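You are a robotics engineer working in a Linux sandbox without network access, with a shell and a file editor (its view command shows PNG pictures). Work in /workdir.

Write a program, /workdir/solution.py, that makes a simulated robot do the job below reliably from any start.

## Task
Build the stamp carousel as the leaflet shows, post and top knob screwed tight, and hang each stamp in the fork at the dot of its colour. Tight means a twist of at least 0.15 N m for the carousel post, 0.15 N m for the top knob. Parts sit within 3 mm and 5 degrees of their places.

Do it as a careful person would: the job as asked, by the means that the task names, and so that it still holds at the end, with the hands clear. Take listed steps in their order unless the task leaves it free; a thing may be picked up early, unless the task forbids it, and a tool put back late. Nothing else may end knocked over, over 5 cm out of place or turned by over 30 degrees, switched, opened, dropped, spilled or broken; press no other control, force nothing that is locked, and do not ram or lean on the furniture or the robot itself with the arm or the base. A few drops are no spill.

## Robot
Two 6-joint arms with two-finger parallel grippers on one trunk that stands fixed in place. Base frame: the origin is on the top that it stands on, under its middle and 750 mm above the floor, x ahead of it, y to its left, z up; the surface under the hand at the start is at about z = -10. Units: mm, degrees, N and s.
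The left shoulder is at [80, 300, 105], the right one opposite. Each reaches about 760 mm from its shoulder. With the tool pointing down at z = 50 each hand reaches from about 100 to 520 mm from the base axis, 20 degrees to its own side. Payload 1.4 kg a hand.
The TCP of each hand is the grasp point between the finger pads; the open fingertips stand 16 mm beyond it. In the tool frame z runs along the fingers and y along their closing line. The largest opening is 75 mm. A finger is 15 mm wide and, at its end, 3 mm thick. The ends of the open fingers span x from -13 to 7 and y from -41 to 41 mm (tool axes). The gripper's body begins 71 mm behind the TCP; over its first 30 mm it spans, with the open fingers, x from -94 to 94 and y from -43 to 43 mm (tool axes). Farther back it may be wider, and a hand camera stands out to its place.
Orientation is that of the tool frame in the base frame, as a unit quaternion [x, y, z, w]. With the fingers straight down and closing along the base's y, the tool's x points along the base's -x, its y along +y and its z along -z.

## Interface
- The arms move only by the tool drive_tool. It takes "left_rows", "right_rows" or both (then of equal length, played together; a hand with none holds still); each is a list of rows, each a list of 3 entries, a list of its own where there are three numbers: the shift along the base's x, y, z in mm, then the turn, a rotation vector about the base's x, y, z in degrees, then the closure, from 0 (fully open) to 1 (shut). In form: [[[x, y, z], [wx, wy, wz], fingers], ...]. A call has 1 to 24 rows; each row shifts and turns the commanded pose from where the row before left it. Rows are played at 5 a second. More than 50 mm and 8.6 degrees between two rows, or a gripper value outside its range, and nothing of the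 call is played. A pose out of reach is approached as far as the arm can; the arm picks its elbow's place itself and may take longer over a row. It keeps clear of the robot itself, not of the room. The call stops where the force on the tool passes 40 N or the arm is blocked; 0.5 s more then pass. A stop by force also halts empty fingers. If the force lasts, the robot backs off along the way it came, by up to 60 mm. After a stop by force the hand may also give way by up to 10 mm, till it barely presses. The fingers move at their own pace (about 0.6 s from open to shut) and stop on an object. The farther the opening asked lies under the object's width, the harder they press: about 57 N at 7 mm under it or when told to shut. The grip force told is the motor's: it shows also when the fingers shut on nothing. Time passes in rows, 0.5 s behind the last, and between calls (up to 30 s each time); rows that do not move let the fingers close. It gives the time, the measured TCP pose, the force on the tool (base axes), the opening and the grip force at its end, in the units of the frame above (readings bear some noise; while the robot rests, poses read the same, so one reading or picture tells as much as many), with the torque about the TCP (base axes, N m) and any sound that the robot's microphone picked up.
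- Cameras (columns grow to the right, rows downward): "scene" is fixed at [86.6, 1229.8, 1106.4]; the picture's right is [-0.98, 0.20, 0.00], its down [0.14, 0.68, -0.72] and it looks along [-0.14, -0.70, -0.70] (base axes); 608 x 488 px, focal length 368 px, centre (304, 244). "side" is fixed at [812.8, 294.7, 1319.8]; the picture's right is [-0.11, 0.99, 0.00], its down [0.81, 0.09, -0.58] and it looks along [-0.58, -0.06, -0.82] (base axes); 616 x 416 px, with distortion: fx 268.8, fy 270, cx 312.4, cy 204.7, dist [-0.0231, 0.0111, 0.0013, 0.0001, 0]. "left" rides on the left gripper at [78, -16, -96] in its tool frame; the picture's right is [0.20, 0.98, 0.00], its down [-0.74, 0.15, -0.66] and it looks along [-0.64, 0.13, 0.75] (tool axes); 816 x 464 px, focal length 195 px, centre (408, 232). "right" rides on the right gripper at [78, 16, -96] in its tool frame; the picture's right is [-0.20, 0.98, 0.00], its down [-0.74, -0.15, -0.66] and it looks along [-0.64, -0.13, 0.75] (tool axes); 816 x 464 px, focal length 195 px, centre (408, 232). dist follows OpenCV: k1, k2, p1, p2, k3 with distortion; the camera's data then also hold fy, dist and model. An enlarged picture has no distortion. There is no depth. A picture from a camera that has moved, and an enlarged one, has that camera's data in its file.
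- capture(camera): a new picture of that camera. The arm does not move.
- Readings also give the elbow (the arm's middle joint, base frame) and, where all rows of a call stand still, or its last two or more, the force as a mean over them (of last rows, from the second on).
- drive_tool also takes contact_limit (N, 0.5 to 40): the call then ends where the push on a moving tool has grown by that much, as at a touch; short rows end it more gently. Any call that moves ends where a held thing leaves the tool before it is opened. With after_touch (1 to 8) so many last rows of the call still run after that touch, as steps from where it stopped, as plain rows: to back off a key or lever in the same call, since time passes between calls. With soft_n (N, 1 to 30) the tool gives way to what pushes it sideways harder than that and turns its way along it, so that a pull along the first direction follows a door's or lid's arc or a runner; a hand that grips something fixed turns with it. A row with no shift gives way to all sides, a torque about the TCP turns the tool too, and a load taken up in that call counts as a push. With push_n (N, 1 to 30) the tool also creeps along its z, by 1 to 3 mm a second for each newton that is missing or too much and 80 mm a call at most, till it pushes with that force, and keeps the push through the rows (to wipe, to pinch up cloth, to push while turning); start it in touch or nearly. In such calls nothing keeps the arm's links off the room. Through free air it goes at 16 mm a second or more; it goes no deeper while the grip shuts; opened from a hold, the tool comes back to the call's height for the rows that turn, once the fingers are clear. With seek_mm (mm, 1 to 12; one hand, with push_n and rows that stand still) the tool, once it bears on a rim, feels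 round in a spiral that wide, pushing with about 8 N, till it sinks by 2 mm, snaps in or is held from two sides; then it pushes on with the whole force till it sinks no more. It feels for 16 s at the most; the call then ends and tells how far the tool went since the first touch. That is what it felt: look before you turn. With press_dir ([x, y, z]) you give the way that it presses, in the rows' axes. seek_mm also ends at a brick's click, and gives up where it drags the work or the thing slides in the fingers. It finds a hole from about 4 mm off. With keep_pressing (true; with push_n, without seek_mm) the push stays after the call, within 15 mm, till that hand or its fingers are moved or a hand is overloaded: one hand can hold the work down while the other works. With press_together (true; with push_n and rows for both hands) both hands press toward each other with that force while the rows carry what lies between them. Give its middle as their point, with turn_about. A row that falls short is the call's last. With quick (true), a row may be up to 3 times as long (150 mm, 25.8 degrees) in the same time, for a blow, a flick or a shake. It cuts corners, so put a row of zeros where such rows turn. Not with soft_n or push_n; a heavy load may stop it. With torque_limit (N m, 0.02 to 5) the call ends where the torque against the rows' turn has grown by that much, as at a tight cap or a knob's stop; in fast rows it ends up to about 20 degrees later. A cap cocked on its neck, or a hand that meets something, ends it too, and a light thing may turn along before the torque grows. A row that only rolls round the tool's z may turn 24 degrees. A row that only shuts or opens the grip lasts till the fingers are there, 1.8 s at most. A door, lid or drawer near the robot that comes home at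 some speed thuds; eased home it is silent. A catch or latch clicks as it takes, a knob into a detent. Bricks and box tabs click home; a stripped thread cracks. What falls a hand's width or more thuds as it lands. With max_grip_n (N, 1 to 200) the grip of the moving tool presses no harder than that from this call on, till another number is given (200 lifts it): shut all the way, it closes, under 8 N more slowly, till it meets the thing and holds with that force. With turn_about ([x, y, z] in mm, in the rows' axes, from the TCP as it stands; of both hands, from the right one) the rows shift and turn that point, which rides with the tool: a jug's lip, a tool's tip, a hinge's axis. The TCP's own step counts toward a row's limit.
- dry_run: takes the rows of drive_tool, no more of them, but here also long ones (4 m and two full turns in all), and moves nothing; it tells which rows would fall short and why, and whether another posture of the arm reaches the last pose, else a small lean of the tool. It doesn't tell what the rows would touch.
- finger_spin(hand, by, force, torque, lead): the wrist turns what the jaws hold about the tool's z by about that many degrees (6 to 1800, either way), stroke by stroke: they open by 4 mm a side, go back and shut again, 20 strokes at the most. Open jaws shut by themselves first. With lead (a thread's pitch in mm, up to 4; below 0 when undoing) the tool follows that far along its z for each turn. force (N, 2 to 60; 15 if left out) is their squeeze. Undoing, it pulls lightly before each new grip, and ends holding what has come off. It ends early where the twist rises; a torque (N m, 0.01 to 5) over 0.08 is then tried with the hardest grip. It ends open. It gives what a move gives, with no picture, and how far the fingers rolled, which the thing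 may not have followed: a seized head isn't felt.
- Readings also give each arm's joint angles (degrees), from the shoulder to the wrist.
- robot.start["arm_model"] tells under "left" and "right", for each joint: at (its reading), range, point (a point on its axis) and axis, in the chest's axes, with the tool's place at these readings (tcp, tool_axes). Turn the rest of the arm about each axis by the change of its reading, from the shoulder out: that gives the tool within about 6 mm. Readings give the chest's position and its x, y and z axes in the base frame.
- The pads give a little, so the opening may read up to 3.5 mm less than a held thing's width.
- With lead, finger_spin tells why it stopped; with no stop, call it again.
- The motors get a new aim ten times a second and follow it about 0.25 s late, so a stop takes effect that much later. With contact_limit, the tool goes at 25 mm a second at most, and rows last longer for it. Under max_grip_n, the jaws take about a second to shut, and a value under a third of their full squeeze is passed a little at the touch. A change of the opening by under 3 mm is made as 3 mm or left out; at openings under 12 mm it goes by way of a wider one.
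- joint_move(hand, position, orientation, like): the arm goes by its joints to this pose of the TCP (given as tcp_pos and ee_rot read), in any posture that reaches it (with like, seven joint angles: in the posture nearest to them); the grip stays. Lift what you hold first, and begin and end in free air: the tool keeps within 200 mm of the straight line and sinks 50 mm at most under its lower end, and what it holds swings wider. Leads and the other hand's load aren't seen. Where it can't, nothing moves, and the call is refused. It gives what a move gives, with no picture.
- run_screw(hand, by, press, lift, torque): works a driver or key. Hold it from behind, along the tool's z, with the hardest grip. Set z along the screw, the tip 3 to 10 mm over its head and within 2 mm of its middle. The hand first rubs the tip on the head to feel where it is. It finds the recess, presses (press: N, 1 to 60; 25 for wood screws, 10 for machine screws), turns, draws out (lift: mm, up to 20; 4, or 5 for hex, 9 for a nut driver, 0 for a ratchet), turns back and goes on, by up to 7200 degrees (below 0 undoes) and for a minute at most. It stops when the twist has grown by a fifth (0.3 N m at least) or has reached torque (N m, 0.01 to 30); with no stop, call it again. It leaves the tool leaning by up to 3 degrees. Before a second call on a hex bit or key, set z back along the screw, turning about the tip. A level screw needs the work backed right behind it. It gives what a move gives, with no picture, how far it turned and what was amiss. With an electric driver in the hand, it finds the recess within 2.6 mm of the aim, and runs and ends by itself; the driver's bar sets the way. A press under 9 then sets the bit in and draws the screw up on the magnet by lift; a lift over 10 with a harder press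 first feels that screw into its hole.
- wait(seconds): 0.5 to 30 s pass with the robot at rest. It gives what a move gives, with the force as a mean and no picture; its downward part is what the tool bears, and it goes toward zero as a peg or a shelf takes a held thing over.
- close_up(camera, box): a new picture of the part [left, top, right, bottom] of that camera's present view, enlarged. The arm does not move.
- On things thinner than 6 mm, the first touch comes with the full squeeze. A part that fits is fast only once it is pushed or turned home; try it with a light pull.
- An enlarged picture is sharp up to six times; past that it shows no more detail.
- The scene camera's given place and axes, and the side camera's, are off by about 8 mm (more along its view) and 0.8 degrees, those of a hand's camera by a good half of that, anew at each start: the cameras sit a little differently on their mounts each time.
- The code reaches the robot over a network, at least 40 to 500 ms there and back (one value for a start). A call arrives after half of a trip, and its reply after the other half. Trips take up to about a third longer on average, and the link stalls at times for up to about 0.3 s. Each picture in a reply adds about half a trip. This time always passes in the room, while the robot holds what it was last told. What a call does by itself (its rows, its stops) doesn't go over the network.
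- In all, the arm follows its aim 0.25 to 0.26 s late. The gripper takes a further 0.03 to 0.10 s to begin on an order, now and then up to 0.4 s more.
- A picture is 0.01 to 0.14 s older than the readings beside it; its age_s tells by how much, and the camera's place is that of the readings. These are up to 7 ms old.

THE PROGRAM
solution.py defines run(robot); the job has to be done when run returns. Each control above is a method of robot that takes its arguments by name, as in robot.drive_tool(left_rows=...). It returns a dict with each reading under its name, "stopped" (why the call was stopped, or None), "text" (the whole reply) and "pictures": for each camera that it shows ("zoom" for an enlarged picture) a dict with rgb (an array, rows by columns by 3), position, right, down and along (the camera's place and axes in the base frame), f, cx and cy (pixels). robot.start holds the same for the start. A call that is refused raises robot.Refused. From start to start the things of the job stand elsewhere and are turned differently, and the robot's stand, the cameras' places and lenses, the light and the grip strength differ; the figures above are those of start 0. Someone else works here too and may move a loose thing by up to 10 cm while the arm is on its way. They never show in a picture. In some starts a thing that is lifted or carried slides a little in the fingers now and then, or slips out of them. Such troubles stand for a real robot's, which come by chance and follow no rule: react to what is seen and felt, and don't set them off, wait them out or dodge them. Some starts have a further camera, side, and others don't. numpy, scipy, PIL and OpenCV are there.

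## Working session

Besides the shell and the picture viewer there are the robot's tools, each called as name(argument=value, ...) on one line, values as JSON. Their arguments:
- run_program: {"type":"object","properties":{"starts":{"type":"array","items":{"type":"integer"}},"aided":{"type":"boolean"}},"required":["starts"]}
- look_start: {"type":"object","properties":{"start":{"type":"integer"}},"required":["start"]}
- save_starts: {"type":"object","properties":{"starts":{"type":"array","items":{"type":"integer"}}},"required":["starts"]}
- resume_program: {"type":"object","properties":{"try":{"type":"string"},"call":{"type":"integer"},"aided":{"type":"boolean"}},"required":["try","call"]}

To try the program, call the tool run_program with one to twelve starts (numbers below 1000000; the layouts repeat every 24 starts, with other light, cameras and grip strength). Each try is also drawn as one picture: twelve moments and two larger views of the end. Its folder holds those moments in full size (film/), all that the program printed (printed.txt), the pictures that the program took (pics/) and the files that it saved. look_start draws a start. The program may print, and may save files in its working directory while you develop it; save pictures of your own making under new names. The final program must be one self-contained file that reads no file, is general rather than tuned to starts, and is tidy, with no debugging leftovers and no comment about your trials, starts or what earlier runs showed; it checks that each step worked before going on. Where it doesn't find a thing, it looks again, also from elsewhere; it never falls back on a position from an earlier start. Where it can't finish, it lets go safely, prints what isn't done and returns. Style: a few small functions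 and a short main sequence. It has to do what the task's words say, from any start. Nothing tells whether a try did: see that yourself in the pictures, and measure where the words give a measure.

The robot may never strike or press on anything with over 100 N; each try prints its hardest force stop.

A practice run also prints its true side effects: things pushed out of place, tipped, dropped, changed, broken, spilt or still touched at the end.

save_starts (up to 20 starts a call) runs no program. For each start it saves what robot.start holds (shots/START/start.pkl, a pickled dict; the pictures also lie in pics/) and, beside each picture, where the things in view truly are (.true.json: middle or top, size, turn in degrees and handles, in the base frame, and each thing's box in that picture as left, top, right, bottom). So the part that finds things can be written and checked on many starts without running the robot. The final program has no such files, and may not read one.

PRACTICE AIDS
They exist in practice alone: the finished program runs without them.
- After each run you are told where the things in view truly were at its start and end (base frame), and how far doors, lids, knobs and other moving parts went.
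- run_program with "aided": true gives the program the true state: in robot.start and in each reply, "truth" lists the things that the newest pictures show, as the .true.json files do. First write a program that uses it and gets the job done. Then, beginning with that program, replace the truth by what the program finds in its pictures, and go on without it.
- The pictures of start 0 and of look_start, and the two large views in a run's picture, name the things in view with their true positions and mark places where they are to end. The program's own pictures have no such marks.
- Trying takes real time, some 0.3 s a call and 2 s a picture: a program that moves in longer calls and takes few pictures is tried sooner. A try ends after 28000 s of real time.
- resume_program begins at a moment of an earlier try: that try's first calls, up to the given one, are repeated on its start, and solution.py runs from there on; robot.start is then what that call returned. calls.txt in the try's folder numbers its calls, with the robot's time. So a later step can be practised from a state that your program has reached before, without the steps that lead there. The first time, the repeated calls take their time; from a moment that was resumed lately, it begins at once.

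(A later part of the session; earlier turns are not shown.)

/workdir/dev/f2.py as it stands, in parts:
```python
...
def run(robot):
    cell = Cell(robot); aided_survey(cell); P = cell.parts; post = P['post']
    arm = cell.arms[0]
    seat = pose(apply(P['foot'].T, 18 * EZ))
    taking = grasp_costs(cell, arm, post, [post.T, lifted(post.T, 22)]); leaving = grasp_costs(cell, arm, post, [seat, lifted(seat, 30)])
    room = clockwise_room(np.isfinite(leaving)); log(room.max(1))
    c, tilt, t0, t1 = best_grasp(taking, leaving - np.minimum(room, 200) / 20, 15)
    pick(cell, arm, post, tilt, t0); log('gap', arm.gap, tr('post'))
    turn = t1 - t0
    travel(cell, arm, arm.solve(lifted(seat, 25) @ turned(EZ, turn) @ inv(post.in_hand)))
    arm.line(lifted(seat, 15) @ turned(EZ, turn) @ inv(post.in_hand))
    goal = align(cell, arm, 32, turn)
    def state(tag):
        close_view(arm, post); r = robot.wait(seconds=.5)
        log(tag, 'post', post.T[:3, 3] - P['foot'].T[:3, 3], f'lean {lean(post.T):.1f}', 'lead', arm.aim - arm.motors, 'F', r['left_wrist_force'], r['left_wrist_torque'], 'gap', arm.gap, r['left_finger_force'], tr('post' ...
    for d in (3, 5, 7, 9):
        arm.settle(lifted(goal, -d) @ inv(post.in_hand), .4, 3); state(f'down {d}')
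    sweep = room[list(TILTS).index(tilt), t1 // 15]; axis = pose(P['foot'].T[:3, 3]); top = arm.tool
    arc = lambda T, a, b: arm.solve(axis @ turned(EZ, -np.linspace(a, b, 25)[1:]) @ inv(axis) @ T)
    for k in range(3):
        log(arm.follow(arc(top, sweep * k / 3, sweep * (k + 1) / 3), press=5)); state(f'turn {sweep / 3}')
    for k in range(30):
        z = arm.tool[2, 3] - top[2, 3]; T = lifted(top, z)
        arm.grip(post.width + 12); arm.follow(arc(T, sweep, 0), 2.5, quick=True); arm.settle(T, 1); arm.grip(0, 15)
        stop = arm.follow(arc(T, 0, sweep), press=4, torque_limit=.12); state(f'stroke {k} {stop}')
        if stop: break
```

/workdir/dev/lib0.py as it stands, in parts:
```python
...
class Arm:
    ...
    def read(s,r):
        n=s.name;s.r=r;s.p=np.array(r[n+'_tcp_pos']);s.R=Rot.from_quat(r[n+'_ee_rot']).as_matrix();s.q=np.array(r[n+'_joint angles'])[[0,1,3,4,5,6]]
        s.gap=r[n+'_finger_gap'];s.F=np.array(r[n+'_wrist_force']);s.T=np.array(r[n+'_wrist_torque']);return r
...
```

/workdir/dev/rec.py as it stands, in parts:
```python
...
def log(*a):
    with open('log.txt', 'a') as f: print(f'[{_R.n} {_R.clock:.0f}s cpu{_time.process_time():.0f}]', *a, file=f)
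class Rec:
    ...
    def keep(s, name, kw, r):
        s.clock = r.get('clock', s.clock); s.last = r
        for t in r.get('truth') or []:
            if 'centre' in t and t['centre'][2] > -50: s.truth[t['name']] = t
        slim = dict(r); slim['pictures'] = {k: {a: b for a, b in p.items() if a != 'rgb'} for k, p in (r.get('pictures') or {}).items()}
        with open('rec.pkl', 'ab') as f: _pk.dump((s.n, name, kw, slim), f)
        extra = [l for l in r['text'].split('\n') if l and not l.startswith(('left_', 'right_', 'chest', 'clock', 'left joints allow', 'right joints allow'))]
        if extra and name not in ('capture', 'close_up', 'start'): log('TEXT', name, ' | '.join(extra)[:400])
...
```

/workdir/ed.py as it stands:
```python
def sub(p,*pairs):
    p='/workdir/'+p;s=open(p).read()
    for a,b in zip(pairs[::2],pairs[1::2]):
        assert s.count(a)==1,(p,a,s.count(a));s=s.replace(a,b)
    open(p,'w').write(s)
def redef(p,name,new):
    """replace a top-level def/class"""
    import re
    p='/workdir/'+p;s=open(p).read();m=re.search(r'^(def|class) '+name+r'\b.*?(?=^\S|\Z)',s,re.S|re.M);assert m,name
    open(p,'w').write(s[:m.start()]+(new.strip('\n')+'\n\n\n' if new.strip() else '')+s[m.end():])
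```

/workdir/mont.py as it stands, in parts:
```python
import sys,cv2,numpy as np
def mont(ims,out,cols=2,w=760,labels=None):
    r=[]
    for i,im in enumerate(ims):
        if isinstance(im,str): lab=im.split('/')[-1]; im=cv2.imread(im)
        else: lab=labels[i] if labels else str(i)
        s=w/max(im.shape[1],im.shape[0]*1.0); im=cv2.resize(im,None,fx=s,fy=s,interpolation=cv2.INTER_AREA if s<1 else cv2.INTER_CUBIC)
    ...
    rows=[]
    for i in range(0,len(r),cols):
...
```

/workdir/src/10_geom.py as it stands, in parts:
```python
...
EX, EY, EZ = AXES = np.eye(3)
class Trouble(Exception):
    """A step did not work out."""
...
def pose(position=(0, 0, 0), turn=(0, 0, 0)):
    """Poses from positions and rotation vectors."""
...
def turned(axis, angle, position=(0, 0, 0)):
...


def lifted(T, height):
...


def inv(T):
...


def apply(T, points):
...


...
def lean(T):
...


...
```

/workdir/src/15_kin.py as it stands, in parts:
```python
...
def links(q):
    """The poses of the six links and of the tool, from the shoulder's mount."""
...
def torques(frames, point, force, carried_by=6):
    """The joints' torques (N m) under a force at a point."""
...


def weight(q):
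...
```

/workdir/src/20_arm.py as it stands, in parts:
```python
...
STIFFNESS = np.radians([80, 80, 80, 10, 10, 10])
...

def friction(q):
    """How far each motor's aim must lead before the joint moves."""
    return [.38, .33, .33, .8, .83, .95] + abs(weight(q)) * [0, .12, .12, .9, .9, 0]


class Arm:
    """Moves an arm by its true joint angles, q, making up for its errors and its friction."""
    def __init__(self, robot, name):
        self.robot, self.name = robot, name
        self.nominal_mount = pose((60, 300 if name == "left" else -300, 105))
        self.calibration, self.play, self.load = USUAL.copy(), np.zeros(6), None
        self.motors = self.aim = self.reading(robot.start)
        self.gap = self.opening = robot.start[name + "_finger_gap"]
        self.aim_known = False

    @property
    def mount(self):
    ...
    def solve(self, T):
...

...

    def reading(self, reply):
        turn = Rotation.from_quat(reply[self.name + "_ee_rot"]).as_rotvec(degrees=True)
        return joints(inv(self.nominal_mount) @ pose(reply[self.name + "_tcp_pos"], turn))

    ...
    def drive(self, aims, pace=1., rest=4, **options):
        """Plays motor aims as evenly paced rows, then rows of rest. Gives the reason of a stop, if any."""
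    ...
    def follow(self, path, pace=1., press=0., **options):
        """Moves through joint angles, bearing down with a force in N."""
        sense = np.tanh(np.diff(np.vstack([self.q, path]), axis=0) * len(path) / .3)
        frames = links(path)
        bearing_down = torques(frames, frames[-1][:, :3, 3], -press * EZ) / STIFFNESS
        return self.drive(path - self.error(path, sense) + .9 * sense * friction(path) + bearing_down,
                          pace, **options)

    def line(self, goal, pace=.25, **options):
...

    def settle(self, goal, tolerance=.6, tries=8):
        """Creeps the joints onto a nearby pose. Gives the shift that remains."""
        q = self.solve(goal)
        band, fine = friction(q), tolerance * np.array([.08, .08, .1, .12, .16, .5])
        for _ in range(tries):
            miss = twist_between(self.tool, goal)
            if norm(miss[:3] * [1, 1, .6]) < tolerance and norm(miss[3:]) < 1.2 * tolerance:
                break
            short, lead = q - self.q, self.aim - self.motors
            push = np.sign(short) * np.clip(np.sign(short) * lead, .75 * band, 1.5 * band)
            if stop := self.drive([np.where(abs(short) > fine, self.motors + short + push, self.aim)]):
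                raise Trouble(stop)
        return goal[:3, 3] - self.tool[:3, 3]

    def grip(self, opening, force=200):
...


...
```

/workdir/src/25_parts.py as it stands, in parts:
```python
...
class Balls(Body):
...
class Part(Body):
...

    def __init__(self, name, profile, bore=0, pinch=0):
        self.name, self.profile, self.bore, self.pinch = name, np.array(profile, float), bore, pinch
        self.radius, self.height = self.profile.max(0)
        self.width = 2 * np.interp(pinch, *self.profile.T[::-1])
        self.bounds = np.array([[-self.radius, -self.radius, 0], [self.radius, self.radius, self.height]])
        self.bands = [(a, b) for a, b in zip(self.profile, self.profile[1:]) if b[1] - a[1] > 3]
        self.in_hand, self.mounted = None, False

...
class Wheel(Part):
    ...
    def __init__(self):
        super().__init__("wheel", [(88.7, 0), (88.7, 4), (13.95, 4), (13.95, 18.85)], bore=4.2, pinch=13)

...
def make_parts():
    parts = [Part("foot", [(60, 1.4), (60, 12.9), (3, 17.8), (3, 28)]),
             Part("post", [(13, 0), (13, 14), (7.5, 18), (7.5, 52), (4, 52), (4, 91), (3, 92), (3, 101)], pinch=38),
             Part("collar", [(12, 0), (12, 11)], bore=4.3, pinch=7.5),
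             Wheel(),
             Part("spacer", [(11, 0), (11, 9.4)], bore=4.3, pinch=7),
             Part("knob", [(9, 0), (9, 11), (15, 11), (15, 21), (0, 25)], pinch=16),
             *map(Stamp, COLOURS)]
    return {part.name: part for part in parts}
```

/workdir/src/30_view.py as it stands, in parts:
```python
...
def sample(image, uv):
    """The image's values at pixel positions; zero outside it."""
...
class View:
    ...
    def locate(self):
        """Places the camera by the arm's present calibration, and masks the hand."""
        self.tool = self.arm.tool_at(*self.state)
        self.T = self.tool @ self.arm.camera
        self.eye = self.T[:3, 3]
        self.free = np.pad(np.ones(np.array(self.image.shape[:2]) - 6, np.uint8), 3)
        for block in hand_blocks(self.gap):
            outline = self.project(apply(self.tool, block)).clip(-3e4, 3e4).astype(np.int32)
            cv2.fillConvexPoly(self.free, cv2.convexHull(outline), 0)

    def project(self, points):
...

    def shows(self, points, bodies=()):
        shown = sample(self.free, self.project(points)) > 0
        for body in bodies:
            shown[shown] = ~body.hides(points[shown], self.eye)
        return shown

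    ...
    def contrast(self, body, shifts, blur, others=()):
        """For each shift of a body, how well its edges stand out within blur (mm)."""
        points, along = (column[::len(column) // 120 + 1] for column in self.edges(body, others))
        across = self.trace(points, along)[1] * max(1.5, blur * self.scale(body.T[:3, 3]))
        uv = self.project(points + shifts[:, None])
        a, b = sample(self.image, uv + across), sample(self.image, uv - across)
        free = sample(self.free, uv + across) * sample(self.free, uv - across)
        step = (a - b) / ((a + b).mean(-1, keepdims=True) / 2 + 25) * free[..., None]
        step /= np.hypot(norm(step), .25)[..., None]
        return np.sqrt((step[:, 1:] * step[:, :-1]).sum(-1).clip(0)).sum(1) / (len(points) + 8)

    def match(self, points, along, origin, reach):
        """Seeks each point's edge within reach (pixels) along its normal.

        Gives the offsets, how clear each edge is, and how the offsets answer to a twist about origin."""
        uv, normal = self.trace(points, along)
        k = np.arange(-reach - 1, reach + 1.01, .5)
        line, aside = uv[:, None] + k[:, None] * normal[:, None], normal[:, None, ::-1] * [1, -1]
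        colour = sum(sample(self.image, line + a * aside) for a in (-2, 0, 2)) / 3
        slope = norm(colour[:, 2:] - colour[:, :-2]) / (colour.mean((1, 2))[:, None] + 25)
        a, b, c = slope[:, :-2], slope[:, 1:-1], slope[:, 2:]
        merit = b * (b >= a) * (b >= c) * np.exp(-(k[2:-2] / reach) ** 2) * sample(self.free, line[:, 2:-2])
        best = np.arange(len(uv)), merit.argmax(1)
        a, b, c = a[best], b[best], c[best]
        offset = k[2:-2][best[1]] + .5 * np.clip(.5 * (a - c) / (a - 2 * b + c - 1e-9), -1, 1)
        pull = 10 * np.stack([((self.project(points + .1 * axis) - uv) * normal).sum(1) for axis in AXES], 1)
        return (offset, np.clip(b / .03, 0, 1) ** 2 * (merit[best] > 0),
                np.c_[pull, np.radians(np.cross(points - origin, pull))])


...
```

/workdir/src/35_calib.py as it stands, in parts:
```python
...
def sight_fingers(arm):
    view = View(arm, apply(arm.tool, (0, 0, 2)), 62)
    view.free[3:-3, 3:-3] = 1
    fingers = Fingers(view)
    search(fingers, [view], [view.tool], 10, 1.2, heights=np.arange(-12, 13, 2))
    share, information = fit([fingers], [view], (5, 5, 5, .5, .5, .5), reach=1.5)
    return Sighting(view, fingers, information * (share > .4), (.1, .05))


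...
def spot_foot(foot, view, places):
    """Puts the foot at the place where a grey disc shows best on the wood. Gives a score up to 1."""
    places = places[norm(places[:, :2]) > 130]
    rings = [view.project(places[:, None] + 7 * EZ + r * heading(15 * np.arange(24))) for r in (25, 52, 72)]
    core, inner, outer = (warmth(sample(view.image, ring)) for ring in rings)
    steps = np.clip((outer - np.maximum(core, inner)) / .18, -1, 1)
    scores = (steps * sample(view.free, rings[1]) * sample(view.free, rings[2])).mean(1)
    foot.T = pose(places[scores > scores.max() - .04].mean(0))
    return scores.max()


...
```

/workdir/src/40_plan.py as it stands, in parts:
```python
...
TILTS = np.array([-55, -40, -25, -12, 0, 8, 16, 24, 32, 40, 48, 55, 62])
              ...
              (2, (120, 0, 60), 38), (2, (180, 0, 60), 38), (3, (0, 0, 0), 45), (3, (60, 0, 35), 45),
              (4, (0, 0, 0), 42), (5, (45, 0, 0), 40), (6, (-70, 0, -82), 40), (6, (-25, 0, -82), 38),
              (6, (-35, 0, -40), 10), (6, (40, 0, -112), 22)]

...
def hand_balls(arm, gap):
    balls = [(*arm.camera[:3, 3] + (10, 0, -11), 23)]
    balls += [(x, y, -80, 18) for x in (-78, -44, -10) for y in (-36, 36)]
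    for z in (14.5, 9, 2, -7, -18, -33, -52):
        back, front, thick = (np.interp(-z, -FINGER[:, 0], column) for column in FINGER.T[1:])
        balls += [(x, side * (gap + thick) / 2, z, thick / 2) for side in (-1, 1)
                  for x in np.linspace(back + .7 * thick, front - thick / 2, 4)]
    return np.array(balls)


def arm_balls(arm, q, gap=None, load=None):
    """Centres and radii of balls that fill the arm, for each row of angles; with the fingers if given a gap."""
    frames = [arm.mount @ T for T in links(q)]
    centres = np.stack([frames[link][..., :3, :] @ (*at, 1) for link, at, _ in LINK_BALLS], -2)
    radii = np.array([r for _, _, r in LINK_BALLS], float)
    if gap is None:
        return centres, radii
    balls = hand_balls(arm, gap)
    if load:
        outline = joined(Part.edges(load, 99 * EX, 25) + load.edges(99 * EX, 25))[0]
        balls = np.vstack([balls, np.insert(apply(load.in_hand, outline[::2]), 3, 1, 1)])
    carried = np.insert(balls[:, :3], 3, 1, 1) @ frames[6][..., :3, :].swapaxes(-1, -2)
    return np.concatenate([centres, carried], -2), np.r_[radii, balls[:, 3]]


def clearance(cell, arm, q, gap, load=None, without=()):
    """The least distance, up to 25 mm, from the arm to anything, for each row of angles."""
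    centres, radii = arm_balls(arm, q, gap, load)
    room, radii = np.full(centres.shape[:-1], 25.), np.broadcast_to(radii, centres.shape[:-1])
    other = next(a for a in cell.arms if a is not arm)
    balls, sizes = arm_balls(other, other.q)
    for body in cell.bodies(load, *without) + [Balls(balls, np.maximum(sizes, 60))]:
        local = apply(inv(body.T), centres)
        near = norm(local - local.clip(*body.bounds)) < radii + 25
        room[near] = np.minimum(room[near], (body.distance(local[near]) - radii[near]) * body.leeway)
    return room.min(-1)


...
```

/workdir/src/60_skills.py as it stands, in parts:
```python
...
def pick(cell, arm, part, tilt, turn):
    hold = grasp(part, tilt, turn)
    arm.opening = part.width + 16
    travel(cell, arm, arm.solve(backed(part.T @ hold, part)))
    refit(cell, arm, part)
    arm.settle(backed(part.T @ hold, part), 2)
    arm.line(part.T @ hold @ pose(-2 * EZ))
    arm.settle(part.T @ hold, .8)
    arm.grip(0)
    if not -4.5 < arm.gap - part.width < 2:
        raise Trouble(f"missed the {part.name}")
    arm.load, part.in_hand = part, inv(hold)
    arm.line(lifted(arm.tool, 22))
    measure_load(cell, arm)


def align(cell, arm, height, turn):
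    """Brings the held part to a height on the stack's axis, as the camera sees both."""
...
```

```bash
cd /workdir && sed -n '/calib/,$p' runs/012_start16/log.txt | tr -s ' ' | cut -c1-330 | grep -v '^ \[' ; ls runs/012_start16/fits | tail -9; python3 mont.py pics/m.png 3 640 $(ls runs/012_start16/fits/* | tail -8) $(ls runs/012_start16/pics/*.png | tail -1)
```

```text
[33 40s cpu4] calib [array([[ 0.02, 0.64, -1.09, -1.44, 0.8 , 1.99],
[33 40s cpu4] [ 0 15 15 15 -15 -15 -15 -15 -15 -15 -15 120 75]
[33 40s cpu4] grasp [ 13.03 -25. 0. 90. ]
[34 45s cpu4] TEXT drive_tool head pan, tilt: [17.4, 57.0]
[35 45s cpu4] fit#14 post 0.55 at [546.94 141.96 7.81] lean 0.5 moved [ 0.07 -0.24 -0.19 -0.5 0.03 -0. ]
[36 47s cpu4] TEXT drive_tool head pan, tilt: [17.4, 57.0]
[36 47s cpu4] settle [-2.94 -1.65 3.15 -0.14 0.07 -0.15] -> [-1.11 -1.37 -0.52 -0.27 -0.1 0.42] calls 1
[37 51s cpu4] TEXT drive_tool head pan, tilt: [17.4, 57.0]
[38 53s cpu4] TEXT drive_tool head pan, tilt: [17.4, 57.0]
[39 54s cpu4] TEXT drive_tool head pan, tilt: [17.4, 57.0]
[40 56s cpu4] TEXT drive_tool head pan, tilt: [17.4, 57.0]
[40 56s cpu4] settle [ 1.92 1.96 1.99 -0.1 -0.39 0.54] -> [-0.16 -0.04 0.27 -0.14 -0.22 0.18] calls 3
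[41 58s cpu4] TEXT drive_tool head pan, tilt: [17.4, 57.0]
[42 60s cpu4] TEXT drive_tool head pan, tilt: [17.4, 57.0]
[43 60s cpu4] fit#15 post 0.45 at [544.03 144.56 20.96] lean 1.5 moved [ 1.91 1.16 1.08 -0.3 -0.18 0.65]
[43 60s cpu4] gap 15.0 post:[533.0, 141.0, 64.0] y-140.0 t2
[44 66s cpu4] TEXT drive_tool head pan, tilt: [17.4, 57.0]
[45 71s cpu4] TEXT drive_tool head pan, tilt: [17.4, 57.0]
[46 72s cpu4] TEXT drive_tool head pan, tilt: [17.4, 57.0]
[47 74s cpu4] TEXT drive_tool head pan, tilt: [17.4, 57.0]
[48 74s cpu4] fit#16 post 0.53 at [388.33 125.39 30.42] lean 1.2 moved [ 0.21 0.07 0.39 0.42 -0. 0.01]
[49 74s cpu4] fit#17 foot 0.97 at [391.76 124.98 -0.49] lean 0.0 moved [ 1.19 0.07 -0.49 -0. 0. 0. ]
[50 77s cpu4] TEXT drive_tool head pan, tilt: [17.4, 57.0]
[51 78s cpu4] TEXT drive_tool head pan, tilt: [17.4, 57.0]
[52 80s cpu4] TEXT drive_tool head pan, tilt: [17.4, 57.0]
[53 82s cpu4] TEXT drive_tool head pan, tilt: [17.4, 57.0]
[54 83s cpu4] TEXT drive_tool head pan, tilt: [17.4, 57.0]
[55 85s cpu4] TEXT drive_tool head pan, tilt: [17.4, 57.0]
[56 87s cpu4] TEXT drive_tool head pan, tilt: [17.4, 57.0]
[57 88s cpu4] TEXT drive_tool head pan, tilt: [17.4, 57.0]
[57 88s cpu4] settle [ 2.97 0.48 0.98 -1.07 -0.52 0.26] -> [ 0.66 -0.55 1.63 -0.14 -0.66 -0.26] calls 8
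[58 88s cpu4] fit#18 post 0.59 at [390.68 125.35 30.39] lean 0.6 moved [ 0.1 -0.3 0.53 -0.27 -0.1 -0.19]
[59 88s cpu4] fit#19 foot 0.97 at [391.43 125. -0.73] lean 0.0 moved [-0.32 0.02 -0.24 -0. 0. 0. ]
[60 91s cpu4] TEXT drive_tool head pan, tilt: [17.4, 57.0]
[61 93s cpu4] TEXT drive_tool head pan, tilt: [17.4, 57.0]
[62 94s cpu4] TEXT drive_tool head pan, tilt: [17.4, 57.0]
[63 96s cpu4] TEXT drive_tool head pan, tilt: [17.4, 57.0]
[64 98s cpu4] TEXT drive_tool head pan, tilt: [17.4, 57.0]
[65 99s cpu4] TEXT drive_tool head pan, tilt: [17.4, 57.0]
[66 101s cpu4] TEXT drive_tool head pan, tilt: [17.4, 57.0]
[67 103s cpu4] TEXT drive_tool head pan, tilt: [17.4, 57.0]
[67 103s cpu4] settle [ 0.31 -0.45 0.89 0.12 -0.55 -0.07] -> [ 0.25 0.16 2.53 0.13 -0.2 -0.01] calls 8
[68 103s cpu4] fit#20 post 0.61 at [391. 124.76 29.13] lean 0.3 moved [-0.03 0.02 0.37 0.09 0.08 0.14]
[69 103s cpu4] fit#21 foot 0.97 at [391.38 124.8 -0.38] lean 0.0 moved [-0.05 -0.19 0.35 -0. 0. 0. ]
[69 103s cpu4] settle [ 0.18 0.01 -0.5 0.04 -0.28 -0.15] -> [ 0.18 0.01 -0.5 0.04 -0.28 -0.15] calls 0
[71 105s cpu4] TEXT wait head pan, tilt: [17.4, 57.0]
[71 105s cpu4] down 3 post [-0.38 -0.05 29.51] lean 0.3 lead [-0.33 -1.4 -1.41 1.58 1.21 -0.49] F [0.4, -0.6, -5.2] [-0.13, -0.09, -0.04] gap 15.0 57.2 post:[378.0, 123.0, 71.0] y89.0 t0 foot:[378.0, 122.0, 9.0] y-134.0 t0
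[72 107s cpu4] TEXT drive_tool head pan, tilt: [17.4, 57.0]
[73 108s cpu4] TEXT drive_tool head pan, tilt: [17.4, 57.0]
[74 110s cpu4] TEXT drive_tool head pan, tilt: [17.4, 57.0]
[74 110s cpu4] settle [ 0.18 0.01 -2.5 0.04 -0.28 -0.15] -> [-0.04 0.44 3.72 -0.2 -0.43 -0.22] calls 3
[76 111s cpu4] TEXT wait head pan, tilt: [17.4, 57.0]
[76 111s cpu4] down 5 post [-0.29 -0.28 23.25] lean 0.5 lead [ 0.27 0.55 -1.25 1.49 -1.08 1.09] F [-6.1, -0.9, -2.4] [0.06, 0.07, 0.03] gap 15.0 56.6 post:[378.0, 122.0, 65.0] y90.0 t0 foot:[378.0, 122.0, 9.0] y-134.0 t0
[77 113s cpu4] TEXT drive_tool head pan, tilt: [17.4, 57.0]
[78 115s cpu4] TEXT drive_tool head pan, tilt: [17.4, 57.0]
[79 116s cpu4] TEXT drive_tool head pan, tilt: [17.4, 57.0]
[79 116s cpu4] settle [-0.04 0.44 1.72 -0.2 -0.43 -0.22] -> [-0.26 -0.14 1.52 -0.14 -0.23 -0.2 ] calls 3
[81 118s cpu4] TEXT wait head pan, tilt: [17.4, 57.0]
[81 118s cpu4] down 7 post [ 0.1 0.25 23.46] lean 0.3 lead [ 0.32 -1.65 0.68 0.81 -1.43 1.65] F [7.7, -3.4, -1.8] [0.2, 0.17, 0.06] gap 15.0 57.0 post:[378.0, 122.0, 65.0] y90.0 t0 foot:[378.0, 122.0, 9.0] y-134.0 t0
[82 120s cpu4] TEXT drive_tool head pan, tilt: [17.4, 57.0]
[83 121s cpu4] TEXT drive_tool head pan, tilt: [17.4, 57.0]
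[84 123s cpu4] TEXT drive_tool head pan, tilt: [17.4, 57.0]
[84 123s cpu4] settle [-0.26 -0.14 -0.48 -0.14 -0.23 -0.2 ] -> [-0.61 -0.08 -0.45 -0.08 -0.15 -0.13] calls 3
[86 124s cpu5] TEXT wait head pan, tilt: [17.4, 57.0]
[86 124s cpu5] down 9 post [ 0.5 0.15 23.44] lean 0.2 lead [ 0.3 -1.9 1.44 -1.36 -1.55 1.48] F [8.9, -2.5, 0.6] [0.25, 0.43, 0.03] gap 15.0 56.7 post:[378.0, 122.0, 65.0] y90.0 t0 foot:[378.0, 122.0, 9.0] y-134.0 t0
[87 126s cpu5] TEXT drive_tool head pan, tilt: [17.4, 57.0]
[87 126s cpu5] None
[89 128s cpu5] TEXT wait head pan, tilt: [17.4, 57.0]
[89 128s cpu5] turn 5.0 post [ 0.03 1.04 22.2 ] lean 1.0 lead [0.22 1.8 0.77 0.09 2. 0.72] F [-6.0, -0.2, 4.2] [0.03, 0.04, 0.1] gap 15.0 57.3 post:[378.0, 122.0, 65.0] y85.0 t0 foot:[378.0, 122.0, 9.0] y-134.0 t0
[90 130s cpu5] TEXT drive_tool head pan, tilt: [17.4, 57.0]
[90 130s cpu5] None
[92 131s cpu5] TEXT wait head pan, tilt: [17.4, 57.0]
[92 131s cpu5] turn 5.0 post [ 0.05 0.88 22.29] lean 0.8 lead [0.03 2.32 0.06 0.42 2.67 1.25] F [-6.3, 0.5, 5.4] [0.07, 0.01, 0.11] gap 15.0 57.2 post:[378.0, 122.0, 65.0] y80.0 t0 foot:[378.0, 122.0, 9.0] y-134.0 t0
[93 133s cpu5] TEXT drive_tool head pan, tilt: [17.4, 57.0]
[93 133s cpu5] None
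[95 135s cpu5] TEXT wait head pan, tilt: [17.4, 57.0]
[95 135s cpu5] turn 5.0 post [-0.81 1.05 21.87] lean 0.9 lead [-0.07 2.18 0.17 -0.07 3.17 0.83] F [-7.0, 0.5, 4.6] [0.12, -0.06, 0.09] gap 15.0 57.3 post:[378.0, 122.0, 65.0] y75.0 t0 foot:[378.0, 122.0, 9.0] y-134.0 t0
[96 136s cpu5] TEXT drive_tool head pan, tilt: [17.4, 57.0]
[97 138s cpu5] TEXT drive_tool head pan, tilt: [17.4, 57.0]
[98 140s cpu5] TEXT drive_tool head pan, tilt: [17.4, 57.0]
[99 141s cpu5] TEXT drive_tool head pan, tilt: [17.4, 57.0]
[100 143s cpu5] TEXT drive_tool head pan, tilt: [17.4, 57.0]
[101 145s cpu5] TEXT drive_tool head pan, tilt: [17.4, 57.0]
[101 145s cpu5] settle [-0.99 -4.22 3.19 -1.74 0.47 0.05] -> [-0.87 -0.44 -0.34 -0.24 -0.12 -0.39] calls 4
[102 147s cpu5] TEXT drive_tool head pan, tilt: [17.4, 57.0]
[103 149s cpu5] TEXT drive_tool head pan, tilt: [17.4, 57.0]
[105 150s cpu5] TEXT wait head pan, tilt: [17.4, 57.0]
[105 150s cpu5] stroke 0 None post [-0.55 2.86 20.24] lean 1.2 lead [-0.3 1.96 0.07 -0.13 2.67 0.87] F [-6.8, 1.0, 3.3] [0.07, 0.01, 0.1] gap 15.3 15.4 post:[378.0, 122.0, 65.0] y60.0 t0 foot:[378.0, 122.0, 9.0] y-134.0 t0
[106 152s cpu5] TEXT drive_tool head pan, tilt: [17.4, 57.0]
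[107 154s cpu5] TEXT drive_tool head pan, tilt: [17.4, 57.0]
[108 155s cpu5] TEXT drive_tool head pan, tilt: [17.4, 57.0]
[109 157s cpu5] TEXT drive_tool head pan, tilt: [17.4, 57.0]
[109 157s cpu5] settle [-2.03 -4.34 1.78 -1.48 0.53 -0.13] -> [ 0.25 -0.19 0.5 -0.06 -0.22 -0.27] calls 2
[110 159s cpu5] TEXT drive_tool head pan, tilt: [17.4, 57.0]
[111 162s cpu5] TEXT drive_tool head pan, tilt: [17.4, 57.0]
[113 163s cpu5] TEXT wait head pan, tilt: [17.4, 57.0]
[113 163s cpu5] stroke 1 None post [-1.14 1.48 18.64] lean 1.1 lead [-0.25 1.91 -0.04 -0.06 3.04 1.12] F [-7.7, 0.8, 2.0] [0.07, 0.07, 0.09] gap 15.6 16.3 post:[378.0, 122.0, 65.0] y46.0 t0 foot:[378.0, 122.0, 9.0] y-134.0 t0
[114 165s cpu5] TEXT drive_tool head pan, tilt: [17.4, 57.0]
[115 167s cpu5] TEXT drive_tool head pan, tilt: [17.4, 57.0]
[116 168s cpu5] TEXT drive_tool head pan, tilt: [17.4, 57.0]
[116 168s cpu5] settle [-1.81 -4.4 4.48 -1.47 0.11 -0.54] -> [ 0.28 -0.23 -0.1 -0.28 -0.08 -0.29] calls 1
[117 170s cpu5] TEXT drive_tool head pan, tilt: [17.4, 57.0]
[118 173s cpu5] TEXT drive_tool head pan, tilt: [17.4, 57.0]
[120 174s cpu5] TEXT wait head pan, tilt: [17.4, 57.0]
[120 174s cpu5] stroke 2 None post [-0.84 2.07 17.18] lean 1.0 lead [-0.25 2.01 -0.03 -0.04 2.86 0.99] F [-6.2, 0.1, 3.7] [0.07, 0.04, 0.13] gap 15.6 17.1 post:[378.0, 123.0, 65.0] y30.0 t0 foot:[378.0, 122.0, 9.0] y-134.0 t0
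[121 176s cpu5] TEXT drive_tool head pan, tilt: [17.4, 57.0]
[122 178s cpu5] TEXT drive_tool head pan, tilt: [17.4, 57.0]
[123 180s cpu5] TEXT drive_tool head pan, tilt: [17.4, 57.0]
[124 181s cpu5] TEXT drive_tool head pan, tilt: [17.4, 57.0]
[124 181s cpu5] settle [-2.31 -4.82 2.74 -1.56 0.42 -0.28] -> [ 0.25 -0.45 0.39 -0.05 -0.46 -0.19] calls 2
[125 183s cpu5] TEXT drive_tool head pan, tilt: [17.4, 57.0]
[126 186s cpu5] TEXT drive_tool head pan, tilt: [17.4, 57.0]
[128 187s cpu5] TEXT wait head pan, tilt: [17.4, 57.0]
[128 187s cpu5] stroke 3 None post [-0.63 2.32 15.29] lean 1.1 lead [-0.3 1.72 0.26 -0.28 2.85 0.72] F [-6.8, 0.2, 4.0] [0.02, 0.01, 0.09] gap 15.6 16.2 post:[378.0, 123.0, 65.0] y15.0 t0 foot:[378.0, 123.0, 9.0] y-134.0 t0
[129 189s cpu5] TEXT drive_tool head pan, tilt: [17.4, 57.0]
[130 191s cpu5] TEXT drive_tool head pan, tilt: [17.4, 57.0]
[131 192s cpu5] TEXT drive_tool head pan, tilt: [17.4, 57.0]
[132 194s cpu5] TEXT drive_tool head pan, tilt: [17.4, 57.0]
[132 194s cpu5] settle [-1.75 -4.31 3.7 -1.3 0.17 -0.29] -> [ 0.21 0.44 -0.23 0.18 -0.28 -0.24] calls 2
[133 196s cpu5] TEXT drive_tool head pan, tilt: [17.4, 57.0]
[134 199s cpu5] TEXT drive_tool head pan, tilt: [17.4, 57.0]
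[136 200s cpu5] TEXT wait head pan, tilt: [17.4, 57.0]
[136 200s cpu5] stroke 4 None post [-0.88 1.08 14.01] lean 0.9 lead [-0.23 1.86 0.09 -0.1 3.11 0.89] F [-6.3, 0.7, 3.7] [0.12, -0.01, 0.07] gap 15.6 16.4 post:[378.0, 123.0, 65.0] y-2.0 t0 foot:[378.0, 123.0, 9.0] y-133.0 t0
[137 201s cpu5] TEXT drive_tool head pan, tilt: [17.4, 57.0]
[138 203s cpu5] TEXT drive_tool head pan, tilt: [17.4, 57.0]
[139 205s cpu5] TEXT drive_tool head pan, tilt: [17.4, 57.0]
[139 205s cpu5] settle [-1.25 -3.37 2.38 -1.13 -0.09 -0.73] -> [-0.04 -0.27 0.79 -0.07 -0.05 -0.02] calls 1
[140 207s cpu5] TEXT drive_tool head pan, tilt: [17.4, 57.0]
[141 209s cpu5] TEXT drive_tool head pan, tilt: [17.4, 57.0] | stopped in row 4 (left hand): the torque grew by the amount asked; the commanded pose is now the measured one
[143 210s cpu5] TEXT wait head pan, tilt: [17.4, 57.0]
[143 210s cpu5] stroke 5 stopped in row 4 (left hand): the torque grew by the amount asked; the commanded pose is now the measured one post [-0.21 1.13 12.8 ] lean 0.8 lead [0. 0. 0. 0. 0. 0.] F [8.0, 0.9, 2.2] [-0.12, -0.17, -0.08] gap 15.3 15.6 post:[378.0, 123.0, 65.0] y-14.0 t0 foot:[378.0, 123.0, 9.0] y-133.0 t0
[143 210s cpu5] END
016a_post_0.53.jpg
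017a_foot_0.97.jpg
017b_foot_0.97.jpg
018a_post_0.59.jpg
019a_foot_0.97.jpg
019b_foot_0.97.jpg
020a_post_0.61.jpg
021a_foot_0.97.jpg
021b_foot_0.97.jpg
```

View /workdir/pics/m.png

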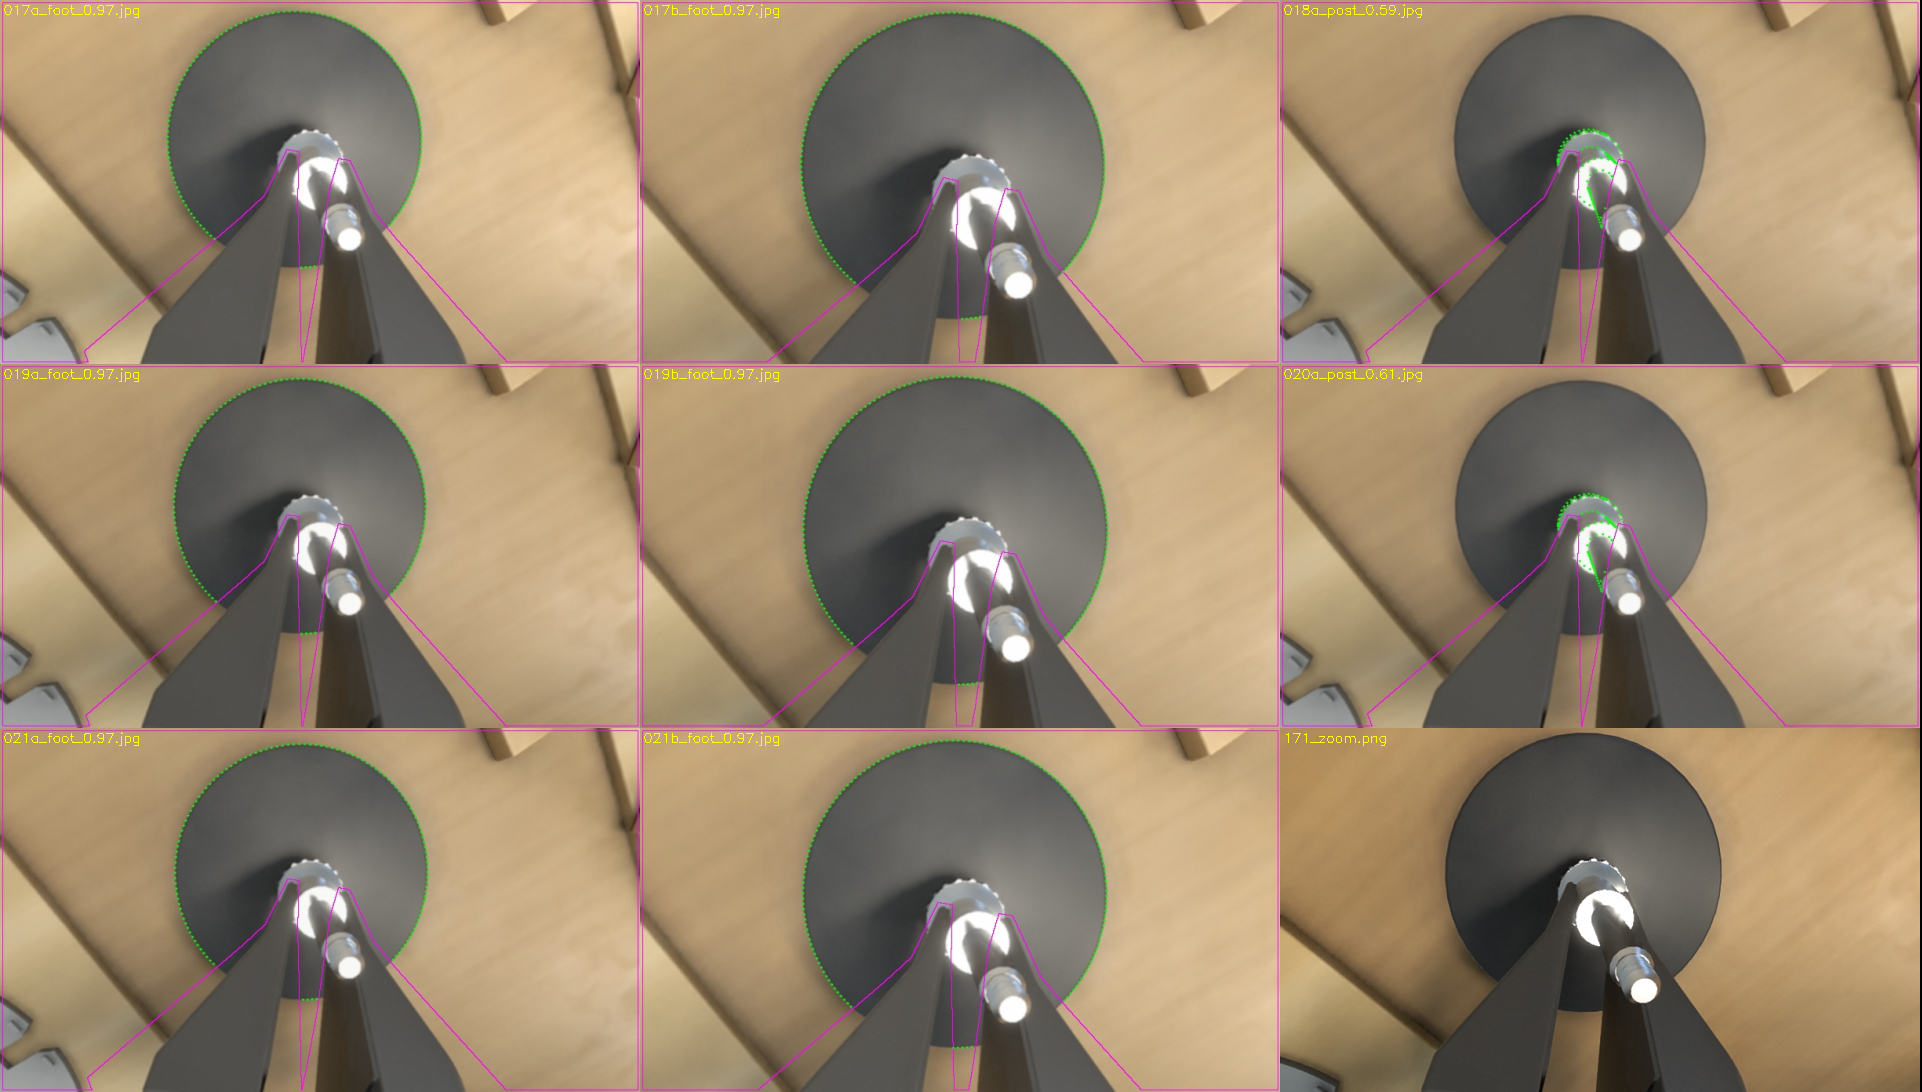

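```bash
cd /workdir
python3 - <<'E'
from ed import *
sub('dev/rec.py',"'chest', ","'chest', 'head pan', ")
sub('src/40_plan.py','''(4, (0, 0, 0), 42), (5, (45, 0, 0), 40), (6, (-70, 0, -82), 40), (6, (-25, 0, -82), 38),
              (6, (-35, 0, -40), 10), (6, (40, 0, -112), 22)]''','''(4, (0, 0, 0), 42), (5, (45, 0, 0), 40), (6, (45, 0, -118), 20)]''',
"[(x, y, -80, 18) for x in (-78, -44, -10) for y in (-36, 36)]","[(x, y, -84, 18) for x in (-78, -44, -10) for y in (-36, 0, 36)]",
'''    if gap is None:
        return centres, radii
    balls = hand_balls(arm, gap)
''','''    balls = np.array([(-44, 0, -70, 80), (-10, 0, -15, 55)]) if gap is None else hand_balls(arm, gap)
''',"; with the fingers if given a gap.","; finer if given a gap.",
'''    balls, sizes = arm_balls(other, other.q)
''','',"Balls(balls, np.maximum(sizes, 60))","arm_body(other, 20)",
'''def clearance(''','''def arm_body(arm, margin, q=None):
    centres, radii = arm_balls(arm, arm.q if q is None else q)
    return Balls(centres, np.maximum(radii, 45) + margin)


def clearance(''')
sub('src/30_view.py','''    def shows(self, points, bodies=()):
        shown = sample(self.free, self.project(points)) > 0
''','''    def open_at(self, points, uv):
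        """Whether the hand leaves points in sight at the given pixels."""
        return sample(self.free, uv) > (apply(inv(self.tool), points)[..., 0] < 8)

    def shows(self, points, bodies=()):
        shown = self.open_at(points, self.project(points))
''',"np.pad(np.ones(np.array(self.image.shape[:2]) - 6, np.uint8), 3)","np.pad(np.full(np.array(self.image.shape[:2]) - 6, 2, np.uint8), 3)",
"cv2.convexHull(outline), 0)","cv2.convexHull(outline), 1)",
"sample(self.free, uv + across) * sample(self.free, uv - across)","self.open_at(points, uv + across) & self.open_at(points, uv - across)",
"* sample(self.free, line[:, 2:-2])","* self.open_at(points[:, None], line[:, 2:-2])")
sub('src/35_calib.py',"view.free[3:-3, 3:-3] = 1","view.free[3:-3, 3:-3] = 2","(steps * sample(view.free, rings[1]) * sample(view.free, rings[2]))","(steps * (sample(view.free, rings[1]) > 1) * (sample(view.free, rings[2]) > 1))")
redef('src/20_arm.py','friction','')
sub('src/20_arm.py','''        self.aim_known = False

''','''        self.aim_known, self.learnt = False, np.zeros((2, 6))

''','''    def reading(self''','''    def lead(self, q, sense):
        """How far each motor's aim must lead for the joint to move up (sense 1) or down (-1)."""
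        frames = links(q)
        load = torques(frames, frames[-1][..., :3, 3], -(self.load.newtons if self.load else 0) * EZ)
        band = [.38, .33, .33, .8, .83, .85] + abs(weight(q) + load) * [0, .12, .12, .9, .9, 0]
        bias = -(.03 * weight(q) + load) / STIFFNESS + self.learnt.mean(0)
        return bias + sense * (band + (self.learnt[1] - self.learnt[0]) / 2)

    def learn(self, before):
        """Takes the leads at which freely moving joints came to rest as the measure of their friction."""
        moved = self.motors - before
        for row, sense in enumerate((-1, 1)):
            surprise = (self.aim - self.motors - self.lead(self.motors, sense)).clip(-.6, .6)
            self.learnt[row] += .6 * surprise * ((sense * moved > .1) & (abs(surprise) < .6) | (sense * surprise > 0))
        self.learnt = self.learnt.clip(-.7, .7)

    def reading(self''',
'''        sense = np.tanh(np.diff(np.vstack([self.q, path]), axis=0) * len(path) / .3)
''','''        sense = np.zeros((len(path) + 1, 6))
        for i, step in enumerate(np.diff(np.vstack([self.q, path]), axis=0)):
            sense[i] = np.clip(sense[i - 1] + step / .15, -1, 1)
        sense = sense[:-1]
''',"+ .9 * sense * friction(path) +","+ self.lead(path, .95 * sense) +",
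"band, fine = friction(q), tolerance","fine = tolerance",
'''            short, lead = q - self.q, self.aim - self.motors
            push = np.sign(short) * np.clip(np.sign(short) * lead, .75 * band, 1.5 * band)
            if stop := self.drive([np.where(abs(short) > fine, self.motors + short + push, self.aim)]):
                raise Trouble(stop)
''','''            short, before = q - self.q, self.motors
            sense = np.sign(short) * np.where(short * self.play > 0, 1, .85) * (abs(short) > fine)
            if stop := self.drive([before + short + self.lead(q, sense)]):
                raise Trouble(stop)
            self.learn(before)
''')
sub('src/25_parts.py','bore=0, pinch=0):','bore=0, pinch=0, newtons=.2):','self.in_hand, self.mounted = None, False','self.newtons, self.in_hand, self.mounted = newtons, None, False','pinch=38','pinch=38, newtons=1.3','pinch=13','pinch=13, newtons=1.3')
E
cat >> dev/aid.py <<'E'
_dr = Arm.drive
def _drive(s, aims, *a, **k):
    m0, a0 = s.motors, s.aim; r = _dr(s, aims, *a, **k)
    with open('drives.pkl', 'ab') as f: _pk.dump(dict(n=_R.n, arm=s.name, m0=m0, a0=a0, m=s.motors, a=s.aim, k=len(aims), load=s.load and s.load.name, by=[x.name for x in _tb.extract_stack()[-5:-1]], learnt=s.learnt.copy(), F=_R.last[s.name + '_wrist_force'], T=_R.last[s.name + '_wrist_torque']), f)
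    return r
Arm.drive = _drive
E
python3 - <<'E'
s=open('/workdir/dev/f2.py').read()
s=s[:s.index('    for d in (3, 5')]+'''    for d in (5, 10):
        arm.line(lifted(goal, -d) @ inv(post.in_hand)); state(f'down {d}')
    arm.line(lifted(goal, -15) @ inv(post.in_hand)); state('down 15')
    sweep = min(room[list(TILTS).index(tilt), t1 // 15], 210); axis = pose(P['foot'].T[:3, 3]); top = arm.tool; arm.load = None
    arc = lambda T, a, b: arm.solve(axis @ turned(EZ, -np.linspace(a, b, 25)[1:]) @ inv(axis) @ T)
    log(arm.follow(arc(top, 0, sweep), press=3)); state(f'turn {sweep}')
    for k in range(16):
        T = lifted(top, -min(3, .4 * k))
        arm.grip(post.width + 14); arm.follow(arc(T, sweep, 0), 2, quick=True); arm.settle(T, 1.5); arm.grip(0, 12)
        stop = arm.follow(arc(T, 0, sweep)); state(f'stroke {k} {stop}')
        if robot.last['left_wrist_torque'][2] > .2: break
    arm.grip(post.width + 14); arm.follow(arc(T, sweep, 90), 2, quick=True); T = arm.tool; arm.grip(0)
    for a in range(2, 17, 2):
        arm.follow(arc(T, a - 2, a)); state(f'tight {a}')
        if robot.last['left_wrist_torque'][2] > .5: break
    arm.grip(post.width + 14); arm.line(lifted(arm.tool, 80))
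'''
s=s.replace("    taking = grasp","""    q = arm.q
    for k in range(24):
        before = arm.motors; sg = (1, -1)[k // 4 % 2] * np.array([1, 1, -1, 1, 1, 1]); arm.drive([before + sg * (.15, .4, .8)[k // 8] + arm.lead(q, sg)]); arm.learn(before)
    taking = grasp""").replace("log(tag, 'post', post.T[:3, 3] - P['foot'].T[:3, 3], f'lean {lean(post.T):.1f}'","log(tag, 'post', (arm.tool @ post.in_hand)[:3, 3] - P['foot'].T[:3, 3], f'lean {lean(arm.tool @ post.in_hand):.1f}'").replace("align(cell, arm, 32","align(cell, arm, 34").replace('lifted(seat, 15)','lifted(seat, 20)')
open('/workdir/dev/f2.py','w').write(s)
E
sed -i 's/lifted(arm.tool, 22)/lifted(arm.tool, 28)/' src/60_skills.py; ./mk.sh src/*.py dev/rec.py dev/aid.py dev/f2.py
```

```text
(no output)
```

run_program(starts=[7,12], aided=true)

```text
start 7: the program ran to its end; ended at 444 s after 264 calls; force stops 0; side effects: none; picture: runs/013_start7/film.png
truly, at the start (base frame, mm): carousel foot middle [370.0, 164.0, 5.0], turned 63.0 degrees; brass collar middle [445.0, 259.0, 4.0], turned -120.0 degrees; red urgent stamp middle [179.0, -6.0, 29.0], turned -139.0 degrees; blue copy stamp middle [196.0, 89.0, 29.0], turned -139.0 degrees; green paid stamp middle [230.0, -58.0, 29.0], turned -175.0 degrees; yellow draft stamp middle [157.0, 134.0, 29.0], turned -139.0 degrees; purple filed stamp middle [151.0, 33.0, 29.0], turned -54.0 degrees; white sent stamp middle [273.0, -26.0, 29.0], turned -25.0 degrees; orange void stamp middle [55.0, 89.0, 29.0], turned 176.0 degrees; black checked stamp middle [302.0, 61.0, 21.0], turned 124.0 degrees; stamp wheel middle [573.0, 310.0, 8.0], turned -136.0 degrees; nylon spacer middle [471.0, 500.0, -5.0], turned 70.0 degrees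; carousel post middle [556.0, 173.0, 49.0], turned -136.0 degrees; top knob middle [532.0, 480.0, 11.0], turned 32.0 degrees; carousel parts board middle [542.0, 316.0, 0.0], turned -136.0 degrees; carousel leaflet middle [537.0, -37.0, 123.0], turned -139.0 degrees
truly, at the end (base frame, mm): carousel foot middle [370.0, 164.0, 5.0], turned 63.0 degrees; brass collar middle [445.0, 259.0, 4.0], turned -120.0 degrees; red urgent stamp middle [179.0, -6.0, 29.0], turned -139.0 degrees; blue copy stamp middle [196.0, 89.0, 29.0], turned -139.0 degrees; green paid stamp middle [230.0, -58.0, 29.0], turned -175.0 degrees; yellow draft stamp middle [157.0, 134.0, 29.0], turned -139.0 degrees; purple filed stamp middle [151.0, 33.0, 29.0], turned -54.0 degrees; white sent stamp middle [273.0, -26.0, 29.0], turned -25.0 degrees; orange void stamp middle [55.0, 89.0, 29.0], turned 176.0 degrees; black checked stamp middle [302.0, 61.0, 21.0], turned 124.0 degrees; stamp wheel middle [573.0, 310.0, 8.0], turned -136.0 degrees; nylon spacer middle [471.0, 500.0, -5.0], turned 70.0 degrees; carousel post middle [370.0, 164.0, 57.0], turned -55.0 degrees; top knob middle [532.0, 480.0, 11.0], turned 32.0 degrees; stamp board middle [188.0, 41.0, -5.0], turned -139.0 degrees; carousel leaflet middle [537.0, -37.0, 123.0], turned -139.0 degrees

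start 12: the program ran to its end; ended at 375 s after 218 calls; force stops 0; side effects: none; picture: runs/013_start12/film.png
truly, at the start (base frame, mm): carousel foot middle [373.0, 113.0, 10.0], turned -59.0 degrees; brass collar middle [418.0, 327.0, 9.0], turned -147.0 degrees; red urgent stamp middle [174.0, -28.0, 34.0], turned -141.0 degrees; blue copy stamp middle [224.0, 86.0, 34.0], turned 26.0 degrees; green paid stamp middle [212.0, -74.0, 34.0], turned -141.0 degrees; yellow draft stamp middle [157.0, 113.0, 34.0], turned -141.0 degrees; purple filed stamp middle [136.0, 18.0, 34.0], turned -141.0 degrees; white sent stamp middle [338.0, 14.0, 7.0], turned 144.0 degrees; orange void stamp middle [-4.0, 96.0, 26.0], turned 158.0 degrees; black checked stamp middle [210.0, 15.0, 34.0], turned 53.0 degrees; stamp wheel middle [572.0, 270.0, 13.0], turned -147.0 degrees; nylon spacer middle [498.0, 380.0, 8.0], turned -147.0 degrees; carousel post middle [528.0, 139.0, 54.0], turned -147.0 degrees; top knob middle [449.0, 462.0, 8.0], turned 171.0 degrees; carousel parts board middle [542.0, 282.0, 5.0], turned -147.0 degrees; carousel leaflet middle [539.0, -63.0, 128.0], turned -141.0 degrees
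truly, at the end (base frame, mm): carousel foot middle [373.0, 114.0, 10.0], turned -59.0 degrees; brass collar middle [418.0, 327.0, 9.0], turned -147.0 degrees; red urgent stamp middle [174.0, -28.0, 34.0], turned -141.0 degrees; blue copy stamp middle [224.0, 86.0, 34.0], turned 26.0 degrees; green paid stamp middle [212.0, -74.0, 34.0], turned -141.0 degrees; yellow draft stamp middle [157.0, 113.0, 34.0], turned -141.0 degrees; purple filed stamp middle [136.0, 18.0, 34.0], turned -141.0 degrees; white sent stamp middle [338.0, 14.0, 7.0], turned 144.0 degrees; orange void stamp middle [-4.0, 96.0, 26.0], turned 158.0 degrees; black checked stamp middle [210.0, 15.0, 34.0], turned 53.0 degrees; stamp wheel middle [572.0, 270.0, 13.0], turned -147.0 degrees; nylon spacer middle [498.0, 380.0, 8.0], turned -147.0 degrees; carousel post middle [373.0, 114.0, 62.0], turned -100.0 degrees; top knob middle [449.0, 462.0, 8.0], turned 171.0 degrees; carousel leaflet middle [539.0, -63.0, 128.0], turned -141.0 degrees; stamp board middle [184.0, 19.0, 0.0], turned -141.0 degrees
```

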